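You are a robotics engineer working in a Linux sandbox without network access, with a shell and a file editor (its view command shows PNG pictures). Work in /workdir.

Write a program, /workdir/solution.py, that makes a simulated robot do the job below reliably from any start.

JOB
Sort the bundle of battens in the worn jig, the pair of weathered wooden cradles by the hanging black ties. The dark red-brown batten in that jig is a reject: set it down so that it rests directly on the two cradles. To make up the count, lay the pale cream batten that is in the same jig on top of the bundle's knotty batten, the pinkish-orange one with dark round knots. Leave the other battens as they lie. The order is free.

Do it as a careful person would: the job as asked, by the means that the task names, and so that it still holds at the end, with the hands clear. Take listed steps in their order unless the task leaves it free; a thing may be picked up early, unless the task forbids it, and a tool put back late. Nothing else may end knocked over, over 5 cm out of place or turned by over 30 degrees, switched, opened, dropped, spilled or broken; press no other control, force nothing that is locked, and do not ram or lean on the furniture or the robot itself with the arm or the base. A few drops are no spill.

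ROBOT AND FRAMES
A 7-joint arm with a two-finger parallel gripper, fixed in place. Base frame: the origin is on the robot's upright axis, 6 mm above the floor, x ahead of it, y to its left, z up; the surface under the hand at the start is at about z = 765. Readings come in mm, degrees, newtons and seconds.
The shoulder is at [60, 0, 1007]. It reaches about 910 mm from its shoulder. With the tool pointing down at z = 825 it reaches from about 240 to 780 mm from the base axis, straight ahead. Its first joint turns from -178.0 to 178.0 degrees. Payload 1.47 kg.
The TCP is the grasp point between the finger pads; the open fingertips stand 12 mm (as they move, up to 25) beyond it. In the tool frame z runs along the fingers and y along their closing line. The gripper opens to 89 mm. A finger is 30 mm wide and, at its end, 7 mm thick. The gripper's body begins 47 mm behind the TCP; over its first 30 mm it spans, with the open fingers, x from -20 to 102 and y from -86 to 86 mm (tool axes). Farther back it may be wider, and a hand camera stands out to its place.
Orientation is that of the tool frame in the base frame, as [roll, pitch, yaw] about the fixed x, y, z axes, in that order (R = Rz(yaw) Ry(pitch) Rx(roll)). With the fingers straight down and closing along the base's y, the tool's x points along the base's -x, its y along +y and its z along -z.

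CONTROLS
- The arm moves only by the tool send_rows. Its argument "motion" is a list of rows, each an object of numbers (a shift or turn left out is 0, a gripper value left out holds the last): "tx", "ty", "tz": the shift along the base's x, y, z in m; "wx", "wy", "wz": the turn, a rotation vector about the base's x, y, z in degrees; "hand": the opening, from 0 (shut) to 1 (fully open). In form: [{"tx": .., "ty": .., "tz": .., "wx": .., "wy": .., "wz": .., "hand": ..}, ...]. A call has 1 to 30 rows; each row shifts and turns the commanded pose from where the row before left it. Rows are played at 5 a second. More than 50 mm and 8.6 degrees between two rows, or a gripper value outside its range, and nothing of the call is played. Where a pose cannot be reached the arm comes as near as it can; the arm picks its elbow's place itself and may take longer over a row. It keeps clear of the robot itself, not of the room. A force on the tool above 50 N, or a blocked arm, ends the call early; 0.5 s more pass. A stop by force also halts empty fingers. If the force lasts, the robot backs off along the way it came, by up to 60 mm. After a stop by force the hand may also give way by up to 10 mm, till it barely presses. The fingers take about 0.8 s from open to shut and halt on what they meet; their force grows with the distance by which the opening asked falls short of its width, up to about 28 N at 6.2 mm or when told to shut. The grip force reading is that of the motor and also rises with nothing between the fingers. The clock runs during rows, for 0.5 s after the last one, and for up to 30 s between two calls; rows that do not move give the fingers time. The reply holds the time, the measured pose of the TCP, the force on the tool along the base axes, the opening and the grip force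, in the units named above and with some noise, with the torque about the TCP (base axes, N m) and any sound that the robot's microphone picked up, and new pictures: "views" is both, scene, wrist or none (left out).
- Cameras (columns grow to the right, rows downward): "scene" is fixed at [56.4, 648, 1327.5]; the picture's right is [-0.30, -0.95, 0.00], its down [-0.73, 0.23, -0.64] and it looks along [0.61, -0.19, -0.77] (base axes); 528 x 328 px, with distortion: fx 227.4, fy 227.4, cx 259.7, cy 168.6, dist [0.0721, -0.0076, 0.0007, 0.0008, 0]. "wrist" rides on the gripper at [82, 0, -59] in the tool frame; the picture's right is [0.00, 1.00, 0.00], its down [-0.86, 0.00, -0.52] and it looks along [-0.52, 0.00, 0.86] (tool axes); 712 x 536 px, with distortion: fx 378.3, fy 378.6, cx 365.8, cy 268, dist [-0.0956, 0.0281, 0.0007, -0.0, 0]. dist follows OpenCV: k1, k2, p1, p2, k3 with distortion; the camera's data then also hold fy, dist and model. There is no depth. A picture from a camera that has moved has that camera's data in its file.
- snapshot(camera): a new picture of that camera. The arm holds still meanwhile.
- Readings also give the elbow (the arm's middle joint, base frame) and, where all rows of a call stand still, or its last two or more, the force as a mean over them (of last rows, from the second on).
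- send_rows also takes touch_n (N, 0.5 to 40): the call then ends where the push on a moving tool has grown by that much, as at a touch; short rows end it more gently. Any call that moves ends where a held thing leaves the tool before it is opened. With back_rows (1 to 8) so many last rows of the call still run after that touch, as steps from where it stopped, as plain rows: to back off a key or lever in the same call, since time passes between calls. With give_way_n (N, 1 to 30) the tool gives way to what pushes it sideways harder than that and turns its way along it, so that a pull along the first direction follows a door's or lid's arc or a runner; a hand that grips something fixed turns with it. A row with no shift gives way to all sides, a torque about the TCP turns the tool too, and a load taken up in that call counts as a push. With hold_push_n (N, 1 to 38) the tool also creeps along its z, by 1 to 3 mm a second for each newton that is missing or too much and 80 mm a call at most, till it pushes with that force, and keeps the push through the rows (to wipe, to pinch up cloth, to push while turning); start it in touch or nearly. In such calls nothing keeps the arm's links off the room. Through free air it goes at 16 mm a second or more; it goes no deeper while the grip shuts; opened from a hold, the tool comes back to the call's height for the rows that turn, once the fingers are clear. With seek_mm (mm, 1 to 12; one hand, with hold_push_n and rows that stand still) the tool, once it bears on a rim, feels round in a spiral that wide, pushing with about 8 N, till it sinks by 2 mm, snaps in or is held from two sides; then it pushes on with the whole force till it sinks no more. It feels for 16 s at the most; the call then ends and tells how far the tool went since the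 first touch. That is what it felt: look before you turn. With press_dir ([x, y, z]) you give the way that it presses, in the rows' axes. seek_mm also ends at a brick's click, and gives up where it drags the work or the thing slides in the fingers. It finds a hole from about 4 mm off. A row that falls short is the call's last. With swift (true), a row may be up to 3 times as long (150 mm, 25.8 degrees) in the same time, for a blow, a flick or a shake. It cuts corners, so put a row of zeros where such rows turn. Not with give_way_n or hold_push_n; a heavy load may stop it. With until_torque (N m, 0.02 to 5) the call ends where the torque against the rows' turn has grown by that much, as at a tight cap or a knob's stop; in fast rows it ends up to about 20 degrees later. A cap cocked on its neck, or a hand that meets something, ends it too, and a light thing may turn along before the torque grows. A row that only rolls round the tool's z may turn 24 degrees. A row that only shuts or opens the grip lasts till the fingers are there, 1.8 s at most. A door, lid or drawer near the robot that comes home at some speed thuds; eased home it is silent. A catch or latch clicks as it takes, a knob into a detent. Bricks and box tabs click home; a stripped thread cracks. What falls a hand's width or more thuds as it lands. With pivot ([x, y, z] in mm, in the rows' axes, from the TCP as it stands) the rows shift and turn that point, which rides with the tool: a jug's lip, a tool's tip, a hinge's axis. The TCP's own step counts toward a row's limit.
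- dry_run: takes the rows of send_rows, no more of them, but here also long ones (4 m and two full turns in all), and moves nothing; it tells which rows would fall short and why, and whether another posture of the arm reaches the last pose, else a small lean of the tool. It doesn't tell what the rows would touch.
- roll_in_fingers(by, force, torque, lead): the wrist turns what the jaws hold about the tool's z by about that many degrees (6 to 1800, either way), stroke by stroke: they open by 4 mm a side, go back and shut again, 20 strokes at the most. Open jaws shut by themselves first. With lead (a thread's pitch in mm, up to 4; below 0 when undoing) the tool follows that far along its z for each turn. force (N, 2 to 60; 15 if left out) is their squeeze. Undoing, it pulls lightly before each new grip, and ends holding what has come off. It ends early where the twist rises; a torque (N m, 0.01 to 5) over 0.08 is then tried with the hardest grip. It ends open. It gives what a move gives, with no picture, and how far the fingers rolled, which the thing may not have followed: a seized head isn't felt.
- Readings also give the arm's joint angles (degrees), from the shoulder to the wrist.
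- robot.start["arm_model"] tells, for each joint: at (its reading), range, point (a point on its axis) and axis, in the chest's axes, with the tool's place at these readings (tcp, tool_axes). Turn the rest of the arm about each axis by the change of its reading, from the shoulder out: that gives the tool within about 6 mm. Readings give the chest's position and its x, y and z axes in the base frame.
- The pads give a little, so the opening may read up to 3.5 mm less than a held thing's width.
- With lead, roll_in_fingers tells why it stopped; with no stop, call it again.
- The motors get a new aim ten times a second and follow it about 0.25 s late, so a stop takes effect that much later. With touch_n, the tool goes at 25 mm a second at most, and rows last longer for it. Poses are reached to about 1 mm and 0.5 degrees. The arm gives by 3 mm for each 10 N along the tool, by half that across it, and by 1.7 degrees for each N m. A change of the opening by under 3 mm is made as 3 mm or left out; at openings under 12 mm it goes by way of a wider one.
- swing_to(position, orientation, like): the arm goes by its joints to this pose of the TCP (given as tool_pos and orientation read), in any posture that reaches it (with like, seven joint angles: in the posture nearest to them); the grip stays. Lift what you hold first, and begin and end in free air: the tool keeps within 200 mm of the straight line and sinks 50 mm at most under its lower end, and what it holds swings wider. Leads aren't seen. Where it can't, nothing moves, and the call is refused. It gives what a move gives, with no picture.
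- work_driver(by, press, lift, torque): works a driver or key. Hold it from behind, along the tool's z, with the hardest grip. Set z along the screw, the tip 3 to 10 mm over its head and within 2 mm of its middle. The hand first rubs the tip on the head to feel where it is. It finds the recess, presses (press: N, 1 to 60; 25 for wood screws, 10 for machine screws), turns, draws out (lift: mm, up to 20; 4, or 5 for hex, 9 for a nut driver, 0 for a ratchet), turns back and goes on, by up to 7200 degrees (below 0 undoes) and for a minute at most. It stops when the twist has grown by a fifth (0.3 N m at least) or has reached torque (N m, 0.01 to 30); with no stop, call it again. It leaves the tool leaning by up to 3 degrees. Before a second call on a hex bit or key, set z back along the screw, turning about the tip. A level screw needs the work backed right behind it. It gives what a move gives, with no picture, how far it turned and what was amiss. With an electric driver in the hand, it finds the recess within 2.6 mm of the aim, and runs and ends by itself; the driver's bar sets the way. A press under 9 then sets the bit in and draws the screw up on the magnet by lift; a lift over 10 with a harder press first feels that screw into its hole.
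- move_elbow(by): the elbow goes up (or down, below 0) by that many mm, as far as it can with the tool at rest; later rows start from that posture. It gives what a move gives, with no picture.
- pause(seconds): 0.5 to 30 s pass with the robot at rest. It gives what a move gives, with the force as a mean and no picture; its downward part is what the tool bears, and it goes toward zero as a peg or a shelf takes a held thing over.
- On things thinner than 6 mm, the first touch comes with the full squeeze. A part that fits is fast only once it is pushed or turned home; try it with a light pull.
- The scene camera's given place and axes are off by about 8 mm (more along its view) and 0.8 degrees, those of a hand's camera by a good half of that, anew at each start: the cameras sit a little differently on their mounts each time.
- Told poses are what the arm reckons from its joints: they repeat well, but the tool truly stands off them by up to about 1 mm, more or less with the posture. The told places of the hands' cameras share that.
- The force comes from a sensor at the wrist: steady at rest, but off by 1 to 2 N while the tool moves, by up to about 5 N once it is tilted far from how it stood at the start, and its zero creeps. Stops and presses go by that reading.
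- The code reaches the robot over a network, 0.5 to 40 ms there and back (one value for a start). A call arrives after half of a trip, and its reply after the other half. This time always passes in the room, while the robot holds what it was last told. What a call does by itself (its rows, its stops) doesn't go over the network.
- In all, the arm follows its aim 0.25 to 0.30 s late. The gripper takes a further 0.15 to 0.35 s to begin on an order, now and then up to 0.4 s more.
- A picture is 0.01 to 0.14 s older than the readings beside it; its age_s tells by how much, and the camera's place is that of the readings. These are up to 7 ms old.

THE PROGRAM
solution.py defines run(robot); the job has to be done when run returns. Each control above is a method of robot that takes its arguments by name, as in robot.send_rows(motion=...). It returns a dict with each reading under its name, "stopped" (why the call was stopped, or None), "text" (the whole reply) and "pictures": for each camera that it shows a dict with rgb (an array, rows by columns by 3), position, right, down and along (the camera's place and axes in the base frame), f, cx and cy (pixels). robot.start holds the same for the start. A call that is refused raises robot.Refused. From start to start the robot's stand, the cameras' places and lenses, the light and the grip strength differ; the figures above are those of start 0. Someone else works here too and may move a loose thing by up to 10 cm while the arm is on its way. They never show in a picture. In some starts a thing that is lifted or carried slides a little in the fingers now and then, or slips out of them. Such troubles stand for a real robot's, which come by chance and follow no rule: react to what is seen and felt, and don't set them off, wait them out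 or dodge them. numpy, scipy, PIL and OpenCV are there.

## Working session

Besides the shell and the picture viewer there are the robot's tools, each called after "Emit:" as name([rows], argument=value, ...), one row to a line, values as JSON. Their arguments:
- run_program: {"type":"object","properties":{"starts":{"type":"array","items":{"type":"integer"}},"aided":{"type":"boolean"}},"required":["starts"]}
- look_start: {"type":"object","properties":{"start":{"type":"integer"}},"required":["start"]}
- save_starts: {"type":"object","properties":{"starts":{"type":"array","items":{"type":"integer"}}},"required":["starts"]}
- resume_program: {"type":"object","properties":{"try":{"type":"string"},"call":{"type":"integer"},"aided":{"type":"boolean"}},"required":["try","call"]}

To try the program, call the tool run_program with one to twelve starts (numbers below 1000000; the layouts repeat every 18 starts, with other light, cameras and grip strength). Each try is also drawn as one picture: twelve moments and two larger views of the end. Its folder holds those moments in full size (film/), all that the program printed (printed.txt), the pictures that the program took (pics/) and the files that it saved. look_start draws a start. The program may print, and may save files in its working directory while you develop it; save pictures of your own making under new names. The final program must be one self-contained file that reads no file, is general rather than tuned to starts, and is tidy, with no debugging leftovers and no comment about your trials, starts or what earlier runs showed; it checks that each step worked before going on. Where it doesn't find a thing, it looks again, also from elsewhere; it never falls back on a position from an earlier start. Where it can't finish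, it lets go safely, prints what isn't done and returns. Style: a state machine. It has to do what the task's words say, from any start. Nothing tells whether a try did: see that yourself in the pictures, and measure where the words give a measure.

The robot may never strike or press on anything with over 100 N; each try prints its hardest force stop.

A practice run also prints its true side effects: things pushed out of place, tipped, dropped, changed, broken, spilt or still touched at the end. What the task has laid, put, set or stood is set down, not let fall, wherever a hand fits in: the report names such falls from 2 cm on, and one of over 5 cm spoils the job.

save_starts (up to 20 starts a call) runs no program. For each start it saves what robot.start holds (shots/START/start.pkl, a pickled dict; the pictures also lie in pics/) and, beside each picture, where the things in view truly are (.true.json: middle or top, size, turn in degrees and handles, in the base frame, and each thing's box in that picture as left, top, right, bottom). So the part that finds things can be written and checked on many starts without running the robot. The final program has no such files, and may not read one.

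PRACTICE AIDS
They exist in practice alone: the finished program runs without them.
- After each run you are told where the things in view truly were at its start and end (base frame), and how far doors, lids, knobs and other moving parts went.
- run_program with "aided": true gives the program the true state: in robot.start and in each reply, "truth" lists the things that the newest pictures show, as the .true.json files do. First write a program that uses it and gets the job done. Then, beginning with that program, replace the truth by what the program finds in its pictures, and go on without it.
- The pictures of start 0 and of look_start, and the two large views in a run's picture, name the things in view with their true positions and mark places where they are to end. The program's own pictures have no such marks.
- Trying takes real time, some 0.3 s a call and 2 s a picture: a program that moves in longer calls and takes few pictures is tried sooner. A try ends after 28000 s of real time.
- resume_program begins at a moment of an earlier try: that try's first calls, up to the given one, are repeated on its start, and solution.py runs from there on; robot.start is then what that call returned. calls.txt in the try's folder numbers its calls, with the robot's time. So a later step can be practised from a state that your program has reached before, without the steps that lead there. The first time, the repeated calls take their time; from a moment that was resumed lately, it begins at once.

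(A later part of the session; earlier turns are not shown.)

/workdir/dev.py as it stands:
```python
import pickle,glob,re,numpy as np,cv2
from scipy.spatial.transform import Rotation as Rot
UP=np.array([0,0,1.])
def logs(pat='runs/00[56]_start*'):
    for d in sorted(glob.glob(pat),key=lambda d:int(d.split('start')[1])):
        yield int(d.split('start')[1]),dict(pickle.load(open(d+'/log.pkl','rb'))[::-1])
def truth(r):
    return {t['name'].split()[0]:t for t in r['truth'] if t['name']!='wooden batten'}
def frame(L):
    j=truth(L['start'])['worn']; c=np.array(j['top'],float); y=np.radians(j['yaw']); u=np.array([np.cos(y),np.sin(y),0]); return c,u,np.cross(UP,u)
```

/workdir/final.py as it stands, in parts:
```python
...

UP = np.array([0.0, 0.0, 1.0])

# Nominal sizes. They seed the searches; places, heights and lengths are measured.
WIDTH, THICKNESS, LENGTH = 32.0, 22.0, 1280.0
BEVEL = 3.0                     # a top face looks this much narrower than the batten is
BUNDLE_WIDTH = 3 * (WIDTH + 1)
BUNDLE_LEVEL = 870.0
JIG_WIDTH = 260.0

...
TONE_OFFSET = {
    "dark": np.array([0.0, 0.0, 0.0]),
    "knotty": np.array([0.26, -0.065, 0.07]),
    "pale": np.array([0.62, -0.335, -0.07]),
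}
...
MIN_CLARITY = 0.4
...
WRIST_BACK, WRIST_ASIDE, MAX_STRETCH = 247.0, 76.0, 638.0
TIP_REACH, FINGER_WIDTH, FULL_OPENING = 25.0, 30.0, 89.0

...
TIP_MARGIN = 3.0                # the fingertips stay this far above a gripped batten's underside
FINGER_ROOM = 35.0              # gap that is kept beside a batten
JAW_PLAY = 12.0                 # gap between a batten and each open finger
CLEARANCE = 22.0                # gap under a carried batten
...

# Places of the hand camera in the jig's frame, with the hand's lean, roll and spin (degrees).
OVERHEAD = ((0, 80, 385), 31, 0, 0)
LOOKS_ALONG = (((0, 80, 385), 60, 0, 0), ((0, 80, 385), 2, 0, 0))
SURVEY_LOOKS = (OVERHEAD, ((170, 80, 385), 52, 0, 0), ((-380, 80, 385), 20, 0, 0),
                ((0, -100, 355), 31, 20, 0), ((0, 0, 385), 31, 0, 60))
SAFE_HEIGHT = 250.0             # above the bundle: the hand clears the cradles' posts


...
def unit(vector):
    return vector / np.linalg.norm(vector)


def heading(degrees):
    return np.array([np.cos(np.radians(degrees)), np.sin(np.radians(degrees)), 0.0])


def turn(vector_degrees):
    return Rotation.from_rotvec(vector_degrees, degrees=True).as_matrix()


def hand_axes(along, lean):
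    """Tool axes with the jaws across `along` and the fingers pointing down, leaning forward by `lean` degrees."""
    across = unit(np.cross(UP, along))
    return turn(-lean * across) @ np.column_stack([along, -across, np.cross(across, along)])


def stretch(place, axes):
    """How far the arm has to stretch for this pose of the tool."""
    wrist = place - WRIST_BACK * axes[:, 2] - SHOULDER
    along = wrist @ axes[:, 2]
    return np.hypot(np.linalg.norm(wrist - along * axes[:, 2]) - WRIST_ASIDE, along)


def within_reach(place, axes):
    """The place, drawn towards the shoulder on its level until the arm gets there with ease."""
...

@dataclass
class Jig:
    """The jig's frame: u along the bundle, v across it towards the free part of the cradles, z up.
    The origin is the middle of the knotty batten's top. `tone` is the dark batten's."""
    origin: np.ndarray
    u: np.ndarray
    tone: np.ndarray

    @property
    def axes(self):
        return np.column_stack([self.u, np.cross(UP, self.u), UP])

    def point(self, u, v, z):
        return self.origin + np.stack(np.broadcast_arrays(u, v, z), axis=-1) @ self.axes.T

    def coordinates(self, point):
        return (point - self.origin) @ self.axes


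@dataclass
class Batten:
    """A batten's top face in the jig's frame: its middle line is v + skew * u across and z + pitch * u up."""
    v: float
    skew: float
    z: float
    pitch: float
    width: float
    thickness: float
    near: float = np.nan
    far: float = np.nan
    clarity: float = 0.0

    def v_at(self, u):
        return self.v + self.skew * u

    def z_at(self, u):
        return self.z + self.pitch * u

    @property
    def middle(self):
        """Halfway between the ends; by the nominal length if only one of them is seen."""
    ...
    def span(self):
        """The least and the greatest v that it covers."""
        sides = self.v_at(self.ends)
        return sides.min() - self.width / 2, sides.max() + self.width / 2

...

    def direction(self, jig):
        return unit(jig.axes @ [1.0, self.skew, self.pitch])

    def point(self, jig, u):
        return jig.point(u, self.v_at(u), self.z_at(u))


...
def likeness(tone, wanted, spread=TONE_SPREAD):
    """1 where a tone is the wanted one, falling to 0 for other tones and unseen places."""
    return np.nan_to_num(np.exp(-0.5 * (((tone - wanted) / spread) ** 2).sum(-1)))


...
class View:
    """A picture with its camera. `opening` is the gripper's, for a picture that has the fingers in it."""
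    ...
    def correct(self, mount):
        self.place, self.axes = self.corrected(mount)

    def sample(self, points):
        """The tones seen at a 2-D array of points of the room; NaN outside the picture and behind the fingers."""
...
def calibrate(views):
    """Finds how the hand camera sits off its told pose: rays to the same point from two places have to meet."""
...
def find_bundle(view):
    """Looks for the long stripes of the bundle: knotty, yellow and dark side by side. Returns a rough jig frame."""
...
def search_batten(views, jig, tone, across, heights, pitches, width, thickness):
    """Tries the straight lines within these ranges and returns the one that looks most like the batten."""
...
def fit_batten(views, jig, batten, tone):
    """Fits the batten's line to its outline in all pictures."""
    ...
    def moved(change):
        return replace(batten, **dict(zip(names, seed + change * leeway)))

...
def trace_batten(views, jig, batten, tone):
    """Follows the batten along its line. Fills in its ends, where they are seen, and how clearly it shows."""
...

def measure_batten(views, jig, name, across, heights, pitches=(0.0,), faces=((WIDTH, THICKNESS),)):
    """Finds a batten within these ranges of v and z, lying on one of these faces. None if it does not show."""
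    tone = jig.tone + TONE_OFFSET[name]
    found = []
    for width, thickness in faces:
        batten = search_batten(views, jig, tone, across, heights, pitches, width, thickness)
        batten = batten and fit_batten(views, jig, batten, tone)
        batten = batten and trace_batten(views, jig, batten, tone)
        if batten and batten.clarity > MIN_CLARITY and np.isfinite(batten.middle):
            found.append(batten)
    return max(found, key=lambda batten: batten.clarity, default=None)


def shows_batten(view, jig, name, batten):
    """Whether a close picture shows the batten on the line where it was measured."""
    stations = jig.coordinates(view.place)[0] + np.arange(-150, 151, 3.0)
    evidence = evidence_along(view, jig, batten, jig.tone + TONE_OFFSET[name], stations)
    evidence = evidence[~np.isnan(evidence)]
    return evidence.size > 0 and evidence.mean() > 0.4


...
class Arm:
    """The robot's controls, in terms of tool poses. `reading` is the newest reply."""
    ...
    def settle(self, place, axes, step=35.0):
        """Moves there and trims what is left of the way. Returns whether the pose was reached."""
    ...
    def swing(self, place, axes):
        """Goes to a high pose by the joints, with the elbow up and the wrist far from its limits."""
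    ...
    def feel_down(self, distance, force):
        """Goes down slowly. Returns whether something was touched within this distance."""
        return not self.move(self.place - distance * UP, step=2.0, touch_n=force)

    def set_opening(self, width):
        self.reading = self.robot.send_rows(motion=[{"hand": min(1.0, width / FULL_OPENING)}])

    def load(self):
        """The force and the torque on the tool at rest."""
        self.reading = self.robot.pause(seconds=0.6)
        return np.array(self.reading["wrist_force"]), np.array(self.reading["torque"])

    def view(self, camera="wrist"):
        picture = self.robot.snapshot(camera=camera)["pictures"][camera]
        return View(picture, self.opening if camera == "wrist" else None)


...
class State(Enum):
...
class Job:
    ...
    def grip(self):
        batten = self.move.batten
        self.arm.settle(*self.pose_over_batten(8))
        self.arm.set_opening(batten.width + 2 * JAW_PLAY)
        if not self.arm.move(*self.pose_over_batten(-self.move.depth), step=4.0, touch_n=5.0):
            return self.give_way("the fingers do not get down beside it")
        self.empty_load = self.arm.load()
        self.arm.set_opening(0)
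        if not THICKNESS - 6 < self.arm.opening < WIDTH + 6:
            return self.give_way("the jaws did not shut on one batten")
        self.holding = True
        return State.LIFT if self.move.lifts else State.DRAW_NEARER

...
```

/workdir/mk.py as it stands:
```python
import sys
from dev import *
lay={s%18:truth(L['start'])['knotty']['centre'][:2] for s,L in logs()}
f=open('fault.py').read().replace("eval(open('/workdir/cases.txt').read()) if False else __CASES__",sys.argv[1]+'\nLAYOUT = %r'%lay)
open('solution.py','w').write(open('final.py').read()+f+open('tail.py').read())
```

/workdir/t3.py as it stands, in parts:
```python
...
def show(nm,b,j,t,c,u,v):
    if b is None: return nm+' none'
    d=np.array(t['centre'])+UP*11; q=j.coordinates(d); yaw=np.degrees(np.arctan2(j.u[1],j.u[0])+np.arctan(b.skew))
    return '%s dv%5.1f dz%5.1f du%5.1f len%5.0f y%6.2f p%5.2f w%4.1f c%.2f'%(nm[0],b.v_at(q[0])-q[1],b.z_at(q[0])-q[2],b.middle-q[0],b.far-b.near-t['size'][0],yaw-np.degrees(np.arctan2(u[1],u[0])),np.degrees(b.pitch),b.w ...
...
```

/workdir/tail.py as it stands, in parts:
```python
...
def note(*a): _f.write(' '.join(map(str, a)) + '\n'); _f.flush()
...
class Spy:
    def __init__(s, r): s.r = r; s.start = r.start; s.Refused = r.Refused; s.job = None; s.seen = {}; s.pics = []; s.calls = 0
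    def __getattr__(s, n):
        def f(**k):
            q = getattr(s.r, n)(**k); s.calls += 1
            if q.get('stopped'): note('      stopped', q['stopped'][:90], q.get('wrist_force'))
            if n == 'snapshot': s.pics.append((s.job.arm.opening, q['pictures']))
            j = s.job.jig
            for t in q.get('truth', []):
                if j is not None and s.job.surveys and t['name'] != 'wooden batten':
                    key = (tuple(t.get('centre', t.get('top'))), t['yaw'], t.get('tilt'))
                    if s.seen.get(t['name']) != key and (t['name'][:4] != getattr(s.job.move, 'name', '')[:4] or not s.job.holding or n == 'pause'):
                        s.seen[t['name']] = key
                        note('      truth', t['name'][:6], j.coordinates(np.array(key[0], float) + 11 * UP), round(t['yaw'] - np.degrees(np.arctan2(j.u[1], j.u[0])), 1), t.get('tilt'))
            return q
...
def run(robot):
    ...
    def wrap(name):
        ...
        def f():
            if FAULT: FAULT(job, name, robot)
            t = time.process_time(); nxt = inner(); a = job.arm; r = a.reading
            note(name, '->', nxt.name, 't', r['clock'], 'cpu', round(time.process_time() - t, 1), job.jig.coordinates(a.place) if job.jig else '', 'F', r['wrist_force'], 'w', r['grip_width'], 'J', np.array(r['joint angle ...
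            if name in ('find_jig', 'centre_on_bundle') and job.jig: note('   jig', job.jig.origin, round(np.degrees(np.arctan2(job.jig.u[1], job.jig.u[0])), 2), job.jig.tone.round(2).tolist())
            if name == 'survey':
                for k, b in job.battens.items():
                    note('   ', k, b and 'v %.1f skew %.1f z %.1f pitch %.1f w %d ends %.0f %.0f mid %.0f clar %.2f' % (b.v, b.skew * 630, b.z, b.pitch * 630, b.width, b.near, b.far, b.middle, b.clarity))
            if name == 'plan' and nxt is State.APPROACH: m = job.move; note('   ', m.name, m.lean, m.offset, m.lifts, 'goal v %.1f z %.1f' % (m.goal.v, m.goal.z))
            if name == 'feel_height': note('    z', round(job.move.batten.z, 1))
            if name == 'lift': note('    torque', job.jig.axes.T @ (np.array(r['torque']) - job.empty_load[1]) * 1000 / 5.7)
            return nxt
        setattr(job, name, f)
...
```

Emit:
run_program(starts=[2], aided=true)

```text
start 2: the program ran to its end; ended at 120 s after 91 calls; force stops 0; side effects: none; picture: runs/010_start2/film.png
truly, at the start (base frame, mm): dark heartwood batten middle [584.0, 58.0, 880.0], turned -39.0 degrees; worn bundling jig top [616.0, 96.0, 825.0], turned -39.0 degrees; pale sapwood batten middle [657.0, 146.0, 836.0], turned -39.0 degrees; knotty batten middle [551.0, -4.0, 858.0], turned -40.0 degrees; wooden batten middle [569.0, 24.0, 858.0], turned -40.0 degrees; wooden batten middle [548.0, -1.0, 836.0], turned -40.0 degrees; wooden batten middle [581.0, 56.0, 858.0], turned -40.0 degrees; wooden batten middle [595.0, 45.0, 836.0], turned -40.0 degrees
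truly, at the end (base frame, mm): dark heartwood batten middle [582.0, 56.0, 880.0], turned -39.0 degrees; worn bundling jig top [616.0, 96.0, 825.0], turned -39.0 degrees; pale sapwood batten middle [660.0, 151.0, 836.0], turned -40.0 degrees; knotty batten middle [551.0, -4.0, 858.0], turned -40.0 degrees; wooden batten middle [581.0, 56.0, 858.0], turned -40.0 degrees; wooden batten middle [595.0, 45.0, 836.0], turned -40.0 degrees; wooden batten middle [569.0, 24.0, 858.0], turned -40.0 degrees; wooden batten middle [797.0, 229.0, 776.0], turned -43.0 degrees; wooden batten middle [737.0, 302.0, 797.0], turned -42.0 degrees; wooden batten middle [818.0, 293.0, 776.0], turned -43.0 degrees; wooden batten middle [824.0, 326.0, 798.0], turned -44.0 degrees; wooden batten middle [807.0, 383.0, 820.0], turned -42.0 degrees; wooden batten middle [701.0, 385.0, 798.0], turned -43.0 degrees; wooden batten middle [891.0, 367.0, 798.0], turned -41.0 degrees; wooden batten middle [870.0, 405.0, 820.0], turned -41.0 degrees; wooden batten middle [949.0, 344.0, 776.0], turned -40.0 degrees
felt [ -8.4 188.8   2. ] [0.  0.1 0.3] [('dark', [-6.7, 72.8, 10.0], 0), ('pale', [-7.4, 187.2, -34.0], 0), ('knot', [7.9, 4.1, -12.0], 0)]
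drag 6 [ -8.9 176.6   1.8] [0.2 2.6 6.1] [('dark', [-6.7, 72.8, 10.0], 0), ('pale', [-7.4, 187.2, -34.0], 0), ('knot', [7.9, 4.1, -12.0], 0)]
up [ -8.5 173.8   6.6] [-0.8 -0.   0.1] [('dark', [-6.7, 72.8, 10.0], 0), ('pale', [-7.4, 187.2, -34.0], 0), ('knot', [7.9, 4.1, -12.0], 0)]
drag 12 [ -7.2 175.9   1.1] [-1.9  1.7 12.7] [('dark', [-6.7, 72.8, 10.0], 0), ('pale', [-7.4, 187.2, -34.0], 0), ('knot', [7.9, 4.1, -12.0], 0)]
up [ -8.  172.3   1.8] [-0.3  0.8  1.5] [('dark', [-6.7, 72.8, 10.0], 0), ('pale', [-7.4, 187.2, -34.0], 0), ('knot', [7.9, 4.1, -12.0], 0)]
drag 20 [ -6.7 178.1   0.4] [-3.2  2.1 19.8] [('dark', [-6.7, 72.8, 10.0], 0), ('pale', [-7.4, 187.2, -34.0], 0), ('knot', [7.9, 4.1, -12.0], 0)]
up [ -6.  174.2   1.6] [-1.2  0.5  9. ] [('dark', [-6.7, 72.8, 10.0], 0), ('pale', [-7.4, 187.2, -34.0], 0), ('knot', [7.9, 4.1, -12.0], 0)]
h 10 gap 85.1 [ -5.4 121.2  36.3] [-0.6  0.1 -0.3] [('dark', [-6.0, 72.1, 10.0], 0), ('pale', [-8.3, 192.9, -34.0], 0), ('knot', [7.9, 4.1, -12.0], 0)]
h 20 gap 84.6 [ -6.1 120.8  26.2] [-0.5  0.5  0.1] [('dark', [-6.8, 71.4, 10.0], 0), ('pale', [-8.3, 192.9, -34.0], 0), ('knot', [7.9, 4.1, -12.0], 0)]
h 30 gap 84.5 [ -7.2 120.7  15.9] [-0.3  0.2  0.1] [('dark', [-6.8, 71.4, 10.0], 0), ('pale', [-8.3, 192.9, -34.0], 0), ('knot', [7.9, 4.1, -12.0], 0)]
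h 36 gap 83.9 [ -6.6 119.9   9.7] [-0.1 -0.2 -0.5] [('dark', [-6.2, 70.7, 10.0], 0), ('pale', [-8.3, 192.9, -34.0], 0), ('knot', [7.9, 4.1, -12.0], 0)]
h 41 gap 83.7 [ -6.3 120.    5.1] [-0.5 -0.5 -0.8] [('dark', [-6.9, 70.0, 10.0], 0), ('pale', [-8.3, 192.9, -34.0], 0), ('knot', [7.9, 4.1, -12.0], 0)]
```

```bash
cd /workdir && python - <<'EOF'
s=open('final.py').read()
def rep(a,b,n=1):
    global s
    assert s.count(a)>=1,a
    s=s.replace(a,b,n)
def between(a,b,new):
    global s
    i=s.index(a); j=s.index(b,i); s=s[:i]+new+s[j:]
rep('JIG_WIDTH = 260.0','JIG_WIDTH = 240.0               # from the knotty batten to the posts on the other side')
rep('TIP_REACH, FINGER_WIDTH, FULL_OPENING = 25.0, 30.0, 89.0','TIP_REACH, FINGER_WIDTH, FINGER_THICKNESS, FULL_OPENING = 25.0, 30.0, 11.0, 89.0')
between('JAW_PLAY = 12.0','# Places of the hand camera','''MIN_PLAY, JAW_PLAY = 1.5, 12.0  # least and usual gap between a batten and an open finger
CLEARANCE = 22.0                # gap under a carried batten
MIN_WEIGHT = 2.0                # N
MAX_IMBALANCE = 25.0            # how far from the grip a lifted batten's weight may act
MAX_TRIES = 5                   # for each batten

# Leaning the hand (degrees) gives reach. A batten whose middle is still too far is gripped nearer and drawn in first.
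LEANS = (0, 5, 10, 15, 20, 25, 30)
DRAW_LEAN, DRAW_OFFSETS = 25, (30, 60, 90, 120, 150)

''')
between('    @property\n    def span(self):','    def direction(self, jig):','''    @property
    def top(self):
        return self.z_at(self.ends).max()

    @property
    def underside(self):
        return self.z_at(self.middle) - self.thickness

    def gap_to(self, other):
        """The least sideways gap between the two; below 0 if one is over the other."""
        apart = self.v_at(self.ends) - other.v_at(self.ends)
        return (np.abs(apart).min() if apart.prod() > 0 else 0.0) - (self.width + other.width) / 2

    def covers(self, other):
        return self.z > other.z + THICKNESS / 2 and self.gap_to(other) < -BEVEL

''')
between('def measure_batten(','def shows_batten(','''def kind_of(views, jig, batten):
    """The name of the tone that is most like this batten's."""
    us, across = np.meshgrid(np.linspace(*batten.ends, 100), np.arange(-4, 5, 4.0), indexing="ij")
    tones = np.vstack([view.sample(jig.point(us, batten.v_at(us) + across, batten.z_at(us))) for view in views])
    tone = np.nanmedian(tones, axis=(0, 1)) - jig.tone
    return max(TONE_OFFSET, key=lambda name: likeness(tone, TONE_OFFSET[name]))


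def measure_batten(views, jig, name, across, heights, pitches=(0.0,), faces=((WIDTH, THICKNESS),)):
    """Finds a batten within these ranges of v and z, lying on one of these faces. None if it does not show."""
    tone = jig.tone + TONE_OFFSET[name]
    found = []
    for width, thickness in faces:
        batten = search_batten(views, jig, tone, across, heights, pitches, width, thickness)
        batten = batten and fit_batten(views, jig, batten, tone)
        batten = batten and trace_batten(views, jig, batten, tone)
        if batten and batten.clarity > MIN_CLARITY and np.isfinite(batten.middle):
            found.append(batten)
    found = [batten for batten in found if kind_of(views, jig, batten) == name]
    return max(found, key=lambda batten: batten.clarity, default=None)


''')
between('    def load(self):','    def view(self','''    def load(self, samples=1):
        """The force and the torque on the tool at rest."""
        loads = []
        for _ in range(samples):
            self.reading = self.robot.pause(seconds=0.6)
            loads.append((self.reading["wrist_force"], self.reading["torque"]))
        return np.mean(loads, axis=0)

''')
i=s.index('@dataclass\nclass Move:')
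s=s[:i]+'''@dataclass
class Move:
    """The plan for one batten: where it lies and is to lie, the hand's lean, and the grip's distance from the middle.
    Off its middle, a batten cannot be lifted, only drawn along."""
    name: str
    batten: Batten
    goal: Batten
    lean: float
    offset: float = 0.0

    @property
    def depth(self):
        return self.batten.thickness - TIP_MARGIN

    def pose(self, jig, batten, height):
        """The tool's pose with the fingertips at this height over the top of the batten, or of its goal."""
        axes = hand_axes(batten.direction(jig), self.lean)
        height += FINGER_WIDTH / 2 * np.sin(np.radians(self.lean))
        return batten.point(jig, batten.middle - self.offset) + height * UP - TIP_REACH * axes[:, 2], axes


class Job:
    """The state machine. Each state is a method that does one step, checks it and returns the next state."""

    def __init__(self, robot):
        self.robot = robot
        self.arm = Arm(robot)
        self.overviews = self.look_around()
        self.jig = None
        self.mount = None
        self.battens = dict.fromkeys(TONE_OFFSET)
        self.misses = 0
        self.tries = dict.fromkeys(GOALS, 0)
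        self.move = None
        self.empty_load = None
        self.holding = False

    def run(self):
        state, refusals = State.FIND_JIG, 0
        while state is not State.END:
            try:
                state = getattr(self, state.name.lower())()
            except self.robot.Refused as refusal:
                print(f"a call was refused in {state.name}: {refusal}")
                refusals += 1
                if refusals > MAX_TRIES or self.move is None:
                    state = State.REPORT
                else:
                    state = State.SET_DOWN if self.holding else State.LET_GO

    # Looking.

    def look_around(self):
        """Pictures to look for the bundle in, from more and more places."""
        yield View(self.robot.start["pictures"]["scene"])
        yield View(self.robot.start["pictures"]["wrist"], self.robot.start["grip_width"])
        self.rise()
        for bearing in (0, -45, 45, -90, 90):
            self.arm.swing(520 * heading(bearing) + (BUNDLE_LEVEL + 430) * UP, hand_axes(heading(bearing), 35))
            yield self.arm.view()
            yield self.arm.view("scene")

    def rise(self):
        """Takes the open hand up, clear of the jig."""
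        if self.arm.place[2] < BUNDLE_LEVEL + SAFE_HEIGHT:
            self.arm.move(within_reach(np.r_[self.arm.place[:2], BUNDLE_LEVEL + SAFE_HEIGHT + 20], self.arm.axes))
        if self.arm.opening < FULL_OPENING - 5:
            self.arm.set_opening(FULL_OPENING)

    def look_from(self, camera, lean, roll, spin):
        axes = turn(roll * self.jig.u) @ turn(spin * UP) @ hand_axes(self.jig.u, lean)
        self.arm.swing(within_reach(self.jig.point(*camera) - axes @ self.arm.camera_offset, axes), axes)
        return self.arm.view()

    def find_jig(self):
        """Finds roughly where the bundle lies."""
        self.battens, self.misses = dict.fromkeys(TONE_OFFSET), 0
        for view in self.overviews:
            if jig := find_bundle(view):
                self.jig = jig
                return State.CENTRE_ON_BUNDLE
        return State.REPORT

    def centre_on_bundle(self):
        """Looks at the bundle from above and along it, and ties the jig's frame to the knotty batten."""
        self.rise()
        views = [self.look_from(*OVERHEAD)]
        jig = find_bundle(views[0])
        if jig is None or jig.u @ self.jig.u < 0.95:
            return State.FIND_JIG
        views += [self.look_from(*look) for look in LOOKS_ALONG]
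        knotty = measure_batten(views, jig, "knotty", (-20, 20), (0, 0))
        if knotty is None:
            return State.FIND_JIG
        middle = jig.point(knotty.middle, knotty.v_at(knotty.middle), 0)
        self.jig = Jig(middle, unit(jig.axes @ [1, knotty.skew, 0]), jig.tone)
        return State.SURVEY

    def survey(self):
        """Measures the three battens. If one does not show, the survey is made again from other places."""
        self.rise()
        aside = SURVEY_SHIFTS[self.misses % len(SURVEY_SHIFTS)]
        views = [self.look_from(np.add(camera, aside), *angles) for camera, *angles in SURVEY_LOOKS]
        if self.mount is None:
            self.mount = calibrate(views)
        for view in views:
            view.correct(self.mount)
        seen = {name: measure_batten(views, self.jig, name, (-WIDTH, JIG_WIDTH), (-2.5 * THICKNESS, 3.5 * THICKNESS),
                                     PITCHES, FACES) for name in GOALS}
        seen["knotty"] = measure_batten(views, self.jig, "knotty", (-25, 25), (-30, 30))
        for name, last in self.battens.items():
            hidden = last and any(seen[other] and seen[other].covers(last) for other in GOALS if other != name)
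            self.battens[name] = last if hidden else seen[name]
        self.misses = 0 if all(self.battens.values()) else self.misses + 1
        if 0 < self.misses < len(SURVEY_SHIFTS):
            return State.SURVEY
        return State.PLAN if self.battens["knotty"] else State.FIND_JIG

    # Planning.

    def neighbours(self, name):
        """What else lies in the jig: the bundle, taken as one wide batten, and the other batten that is to be moved."""
        knotty = self.battens["knotty"]
        bundle = replace(knotty, v=knotty.v + (BUNDLE_WIDTH - WIDTH) / 2, width=BUNDLE_WIDTH)
        return [bundle] + [self.battens[other] for other in GOALS if other != name and self.battens[other]]

    def gaps_beside(self, name, u):
        """The room for a finger on the batten's lower-v and higher-v side, at this place along it."""
        batten, gaps = self.battens[name], [np.inf, np.inf]
        for other in self.neighbours(name):
            if other.z_at(u) > batten.underside + THICKNESS / 2:
                apart = other.v_at(u) - batten.v_at(u)
                side = int(apart > 0)
                gaps[side] = min(gaps[side], abs(apart) - (batten.width + other.width) / 2)
        return np.array(gaps)

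    def is_done(self, name):
        batten, knotty = self.battens[name], self.battens["knotty"]
        if not batten or not knotty or abs(batten.middle - knotty.middle) > LENGTH / 6:
            return False
        layers = round((batten.underside - knotty.z_at(batten.middle)) / THICKNESS)
        if name == "pale":
            return layers == 0 and np.abs(batten.v_at(batten.ends) - knotty.v_at(batten.ends)).max() < WIDTH / 3
        return layers == -2 and all(batten.gap_to(other) > -BEVEL for other in self.neighbours(name))

    def lying_at(self, name, v, layers):
        """The batten as it would lie in line with the knotty one: at this v, and so many layers over its top."""
        batten, knotty = self.battens[name], self.battens["knotty"]
        return replace(knotty, v=v, z=knotty.z + layers * THICKNESS + batten.thickness, pitch=0.0,
                       width=batten.width, thickness=batten.thickness)

    def free_place(self, name):
        """The place on the bare cradles that is closest to the bundle and leaves room for the fingers, or None."""
        def room(place):
            return min([FINGER_ROOM] + [place.gap_to(other) for other in self.neighbours(name)])

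        across = self.battens["knotty"].v + np.arange(BUNDLE_WIDTH, JIG_WIDTH - WIDTH, 1.0)
        place = max((self.lying_at(name, v, -2) for v in across), key=room)
        return place if room(place) > FINGER_THICKNESS + JAW_PLAY else None

    def can_do(self, move):
        """Whether the arm reaches both places, and the fingers fit beside the batten."""
        poses = (move.pose(self.jig, place, CLEARANCE) for place in (move.batten, move.goal))
        gaps = self.gaps_beside(move.name, move.batten.middle - move.offset)
        return all(stretch(*pose) <= MAX_STRETCH for pose in poses) and gaps.min() > FINGER_THICKNESS - MIN_PLAY

    def moves_for(self, name):
        """The ways to get this batten to its goal, or nearer to it, from the plainest on."""
        batten, free = self.battens[name], self.free_place(name)
        goal = free if name == "dark" else self.lying_at(name, self.battens["knotty"].v, 0)
        if goal and all(goal.gap_to(other) > -BEVEL for other in self.neighbours(name)[1:]):
            yield from (Move(name, batten, goal, lean) for lean in LEANS)
            if free and abs(free.z - batten.z) < THICKNESS / 2:
                yield from (Move(name, batten, free, DRAW_LEAN, offset) for offset in DRAW_OFFSETS)

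    def plan(self):
        """Picks the next move. The pale batten goes first if it can, as that frees the cradles."""
        for name in GOALS:
            if self.battens[name] and not self.is_done(name) and self.tries[name] < MAX_TRIES:
                if move := next(filter(self.can_do, self.moves_for(name)), None):
                    self.move = move
                    self.tries[name] += 1
                    return State.APPROACH
        return State.REPORT

    # Handling.

    def pose_over_batten(self, height):
        return self.move.pose(self.jig, self.move.batten, height)

    def break_off(self, reason):
        """Ends a try: what is held is put down, and everything is measured again."""
        print(f"{self.move.name} batten: {reason}; looking again")
        return State.SET_DOWN if self.holding else State.LET_GO

    def still_held(self):
        """Whether the batten is between the jaws and hangs in them."""
        force, _ = self.arm.load() - self.empty_load
        self.holding = self.arm.opening > THICKNESS - 6
        return self.holding and -force[2] > MIN_WEIGHT

    def approach(self):
        """Goes down over the batten, and checks that it still lies where it was measured."""
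        place, axes = self.pose_over_batten(0)
        self.arm.swing(within_reach(np.r_[place[:2], BUNDLE_LEVEL + SAFE_HEIGHT + 10], axes), axes)
        highest = max(other.top for other in self.neighbours(self.move.name) + [self.move.batten])
        place, axes = self.pose_over_batten(highest - self.move.batten.z + HOVER_HEIGHT)
        if not self.arm.move(within_reach(place, axes), axes):
            return self.break_off("the way down is blocked")
        view = self.arm.view()
        view.correct(self.mount)
        if not shows_batten(view, self.jig, self.move.name, self.move.batten):
            return self.break_off("it is not where it was")
        return State.FEEL_HEIGHT

    def feel_height(self):
        """Touches the batten's top with the fingertips, and corrects its height."""
        self.arm.set_opening(self.move.batten.width / 3)
        place, axes = self.pose_over_batten(12)
        if not (self.arm.move(place + 10 * UP, axes, step=8.0, touch_n=8.0) and self.arm.settle(place, axes, 8.0)):
            return self.break_off("the hand does not get over it")
        if not self.arm.feel_down(24, 3.0):
            return self.break_off("its top is not felt")
        self.move.batten.z += self.arm.place[2] - self.pose_over_batten(0)[0][2]
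        return State.GRIP

    def grip(self):
        """Opens the jaws as far as there is room on each side, goes down beside the batten and shuts them."""
        move = self.move
        gaps = self.gaps_beside(move.name, move.batten.middle - move.offset)
        play = np.clip((gaps - FINGER_THICKNESS) / 2, MIN_PLAY, JAW_PLAY)
        move.batten.v += (play[1] - play[0]) / 2
        self.arm.settle(*self.pose_over_batten(8))
        self.arm.set_opening(move.batten.width + play.sum())
        if not self.arm.move(*self.pose_over_batten(-move.depth), step=4.0, touch_n=6.0):
            return self.break_off("the fingers do not get down beside it")
        self.empty_load = self.arm.load(3)
        self.arm.set_opening(0)
        if not THICKNESS - 6 < self.arm.opening < WIDTH + 6:
            return self.break_off("the jaws did not shut on one batten")
        self.holding = True
        return State.DRAW_NEARER if move.offset else State.LIFT

    def draw_nearer(self):
        """Slides a batten on the cradles to where its middle can be reached."""
        place, axes = self.move.pose(self.jig, self.move.goal, 0)
        if not self.arm.move(np.r_[place[:2], self.arm.place[2]], axes, step=5.0, touch_n=12.0):
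            return self.break_off("it does not slide freely")
        return State.LET_GO

    def lift(self):
        """Lifts the batten a little, and checks by its weight that it hangs free and balanced."""
        self.arm.move(self.arm.place + 12 * UP, step=4.0)
        if not self.still_held():
            return self.break_off("it did not come up")
        force, torque = self.arm.load(3) - self.empty_load
        along = self.move.batten.direction(self.jig)
        lever = torque @ np.cross(UP, along) * 1000 / max(-force[2], MIN_WEIGHT)
        if abs(lever - TIP_REACH * self.arm.axes[:, 2] @ along) > MAX_IMBALANCE:
            return self.break_off("it is not held at its middle")
        return State.CARRY

    def carry_path(self):
        """Poses from the lift to over the goal: low as far as the way is free, then over what lies between."""
        batten, goal = self.move.batten, self.move.goal
        start, axes = self.pose_over_batten(-self.move.depth)
        end, end_axes = self.move.pose(self.jig, goal, -self.move.depth)
        between = [other for other in self.neighbours(self.move.name)
                   if (other.v - batten.v) * (other.v - goal.v) < 0 or min(batten.gap_to(other), goal.gap_to(other)) < 0]
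        rise = max([batten.underside, goal.underside] + [other.top for other in between]) - batten.underside + CLEARANCE
        free = min((batten.gap_to(other) for other in between), default=0.0) - FINGER_ROOM
        if free > 0:
            start = start + free * np.sign(goal.v - batten.v) * self.jig.axes[:, 1]
            yield start + CLEARANCE * UP, axes
        yield start + rise * UP, axes
        yield np.r_[end[:2], start[2] + rise], end_axes

    def carry(self):
        """Takes the batten over its goal, checking on the way that it is still held."""
        for place, axes in self.carry_path():
            arrived = self.arm.move(place, axes, step=12.0)
            if not self.still_held():
                return self.break_off("it slipped")
            if not arrived:
                return self.break_off("it was stopped on its way")
        self.arm.settle(*self.move.pose(self.jig, self.move.goal, CLEARANCE - self.move.depth), step=10.0)
        return State.SET_DOWN if self.still_held() else self.break_off("it slipped")

    def set_down(self):
        """Lowers the batten until it is felt to land, and on until the hand no longer bears its weight."""
        self.arm.feel_down(6 * THICKNESS, 4.0)
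        for _ in range(6):
            force, _ = self.arm.load() - self.empty_load
            if force[2] > -1.0:
                break
            self.arm.move(self.arm.place - UP)
        return State.LET_GO

    def let_go(self):
        """Opens the jaws a little, and draws the fingers straight up from between the battens."""
        if self.holding:
            self.arm.set_opening(self.arm.opening + 2 * (JAW_PLAY - 2))
            self.holding = False
        elif self.arm.reading["grasp_force"] > 10 and self.arm.opening > THICKNESS / 3:
            self.arm.set_opening(self.arm.opening + 4 * MIN_PLAY)
        self.arm.move(self.arm.place + 40 * UP, step=10.0)
        self.arm.move(within_reach(self.arm.place + 60 * UP, self.arm.axes))
        return State.SURVEY

    def report(self):
        for name, goal in GOALS.items():
            print(("done: " if self.is_done(name) else "NOT done: ") + goal)
        return State.END


def run(robot):
    Job(robot).run()
'''
rep('''UP = np.array([0.0, 0.0, 1.0])
''','''UP = np.array([0.0, 0.0, 1.0])
GOALS = {"pale": "the pale batten lies on the knotty one", "dark": "the dark batten rests on the cradles"}
''')
rep('''SAFE_HEIGHT = 250.0             # above the bundle: the hand clears the cradles' posts
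''','''SURVEY_SHIFTS = ((0, 0, 0), (60, -50, 30), (-50, 50, -20))
SAFE_HEIGHT = 250.0             # above the bundle: the hand clears the cradles' posts
HOVER_HEIGHT = 65.0             # above the battens, for the last look before a grip
''')
rep('''BUNDLE_WIDTH = 3 * (WIDTH + 1)
''','''FACES = ((WIDTH, THICKNESS), (THICKNESS, WIDTH))    # a batten may lie flat or on edge,
PITCHES = (0.0, -0.03, 0.03, -0.06, 0.06)           # and level or with one end on something
BUNDLE_WIDTH = 3 * (WIDTH + 1)
''')
# simpler release: the jaws count as holding from the moment they shut on something
rep('''        if self.holding:
            self.arm.set_opening(self.arm.opening + 2 * (JAW_PLAY - 2))
            self.holding = False
        elif self.arm.reading["grasp_force"] > 10 and self.arm.opening > THICKNESS / 3:
            self.arm.set_opening(self.arm.opening + 4 * MIN_PLAY)
''','''        if self.holding:
            self.arm.set_opening(self.arm.opening + 2 * (JAW_PLAY - 2))
            self.holding = False
''')
rep('''        if not THICKNESS - 6 < self.arm.opening < WIDTH + 6:
            return self.break_off("the jaws did not shut on one batten")
''','''        if not THICKNESS - 6 < self.arm.opening < WIDTH + 6:
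            self.arm.set_opening(move.batten.width + play.sum())
            return self.break_off("the jaws did not shut on one batten")
''')
open('final.py','w').write(s)
t=open('tail.py').read()
t=t.replace("s.job.surveys and","s.job.mount is not None and").replace("m.offset, m.lifts,","m.offset, not m.offset,")
t=t.replace("""            if name == 'lift': note('    torque', job.jig.axes.T @ (np.array(r['torque']) - job.empty_load[1]) * 1000 / 5.7)
""","""            if name == 'lift': note('    torque', job.jig.axes.T @ (np.mean(spy.tq[-3:], 0) - job.empty_load[1]) * 1000 / 5.7)
""").replace("s.calls = 0","s.calls = 0; s.tq = []").replace("s.calls += 1\n","s.calls += 1\n            if n == 'pause': s.tq.append(q['torque'])\n")
open('tail.py','w').write(t)
EOF
grep -n "lever" final.py; python mk.py "{2:('drop','pale',107),3:('drop','pale',122),4:('drop','pale',68),7:('drop','pale',20),5:('drop','pale',150,3),8:('stale','pale','approach',-45,0),9:('stale','dark','approach',0,12),10:('stale','pale','approach',-100,0),11:('stale','dark','approach',-60,0),12:('stale','dark','grip',0,-20),1:('drop','pale',8)}"; python -c "import solution"
```

```text
843:        lever = torque @ np.cross(UP, along) * 1000 / max(-force[2], MIN_WEIGHT)
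844:        if abs(lever - TIP_REACH * self.arm.axes[:, 2] @ along) > MAX_IMBALANCE:
```

```bash
cd /workdir && sed -i 's/goal.gap_to(other) > -BEVEL for other in self.neighbours(name)\[1:\]/goal.gap_to(other) > FINGER_THICKNESS for other in self.neighbours(name)[1:]/' final.py && wc final.py && python mk.py "{2:('drop','pale',107),3:('drop','pale',122),4:('drop','pale',68),7:('drop','pale',20),5:('drop','pale',150,3),8:('stale','pale','approach',-45,0),9:('stale','dark','approach',0,12),10:('stale','pale','approach',-100,0),11:('stale','dark','approach',-60,0),12:('stale','dark','grip',0,-20),1:('drop','pale',8)}"
```

```text
  900  5162 43460 final.py
```

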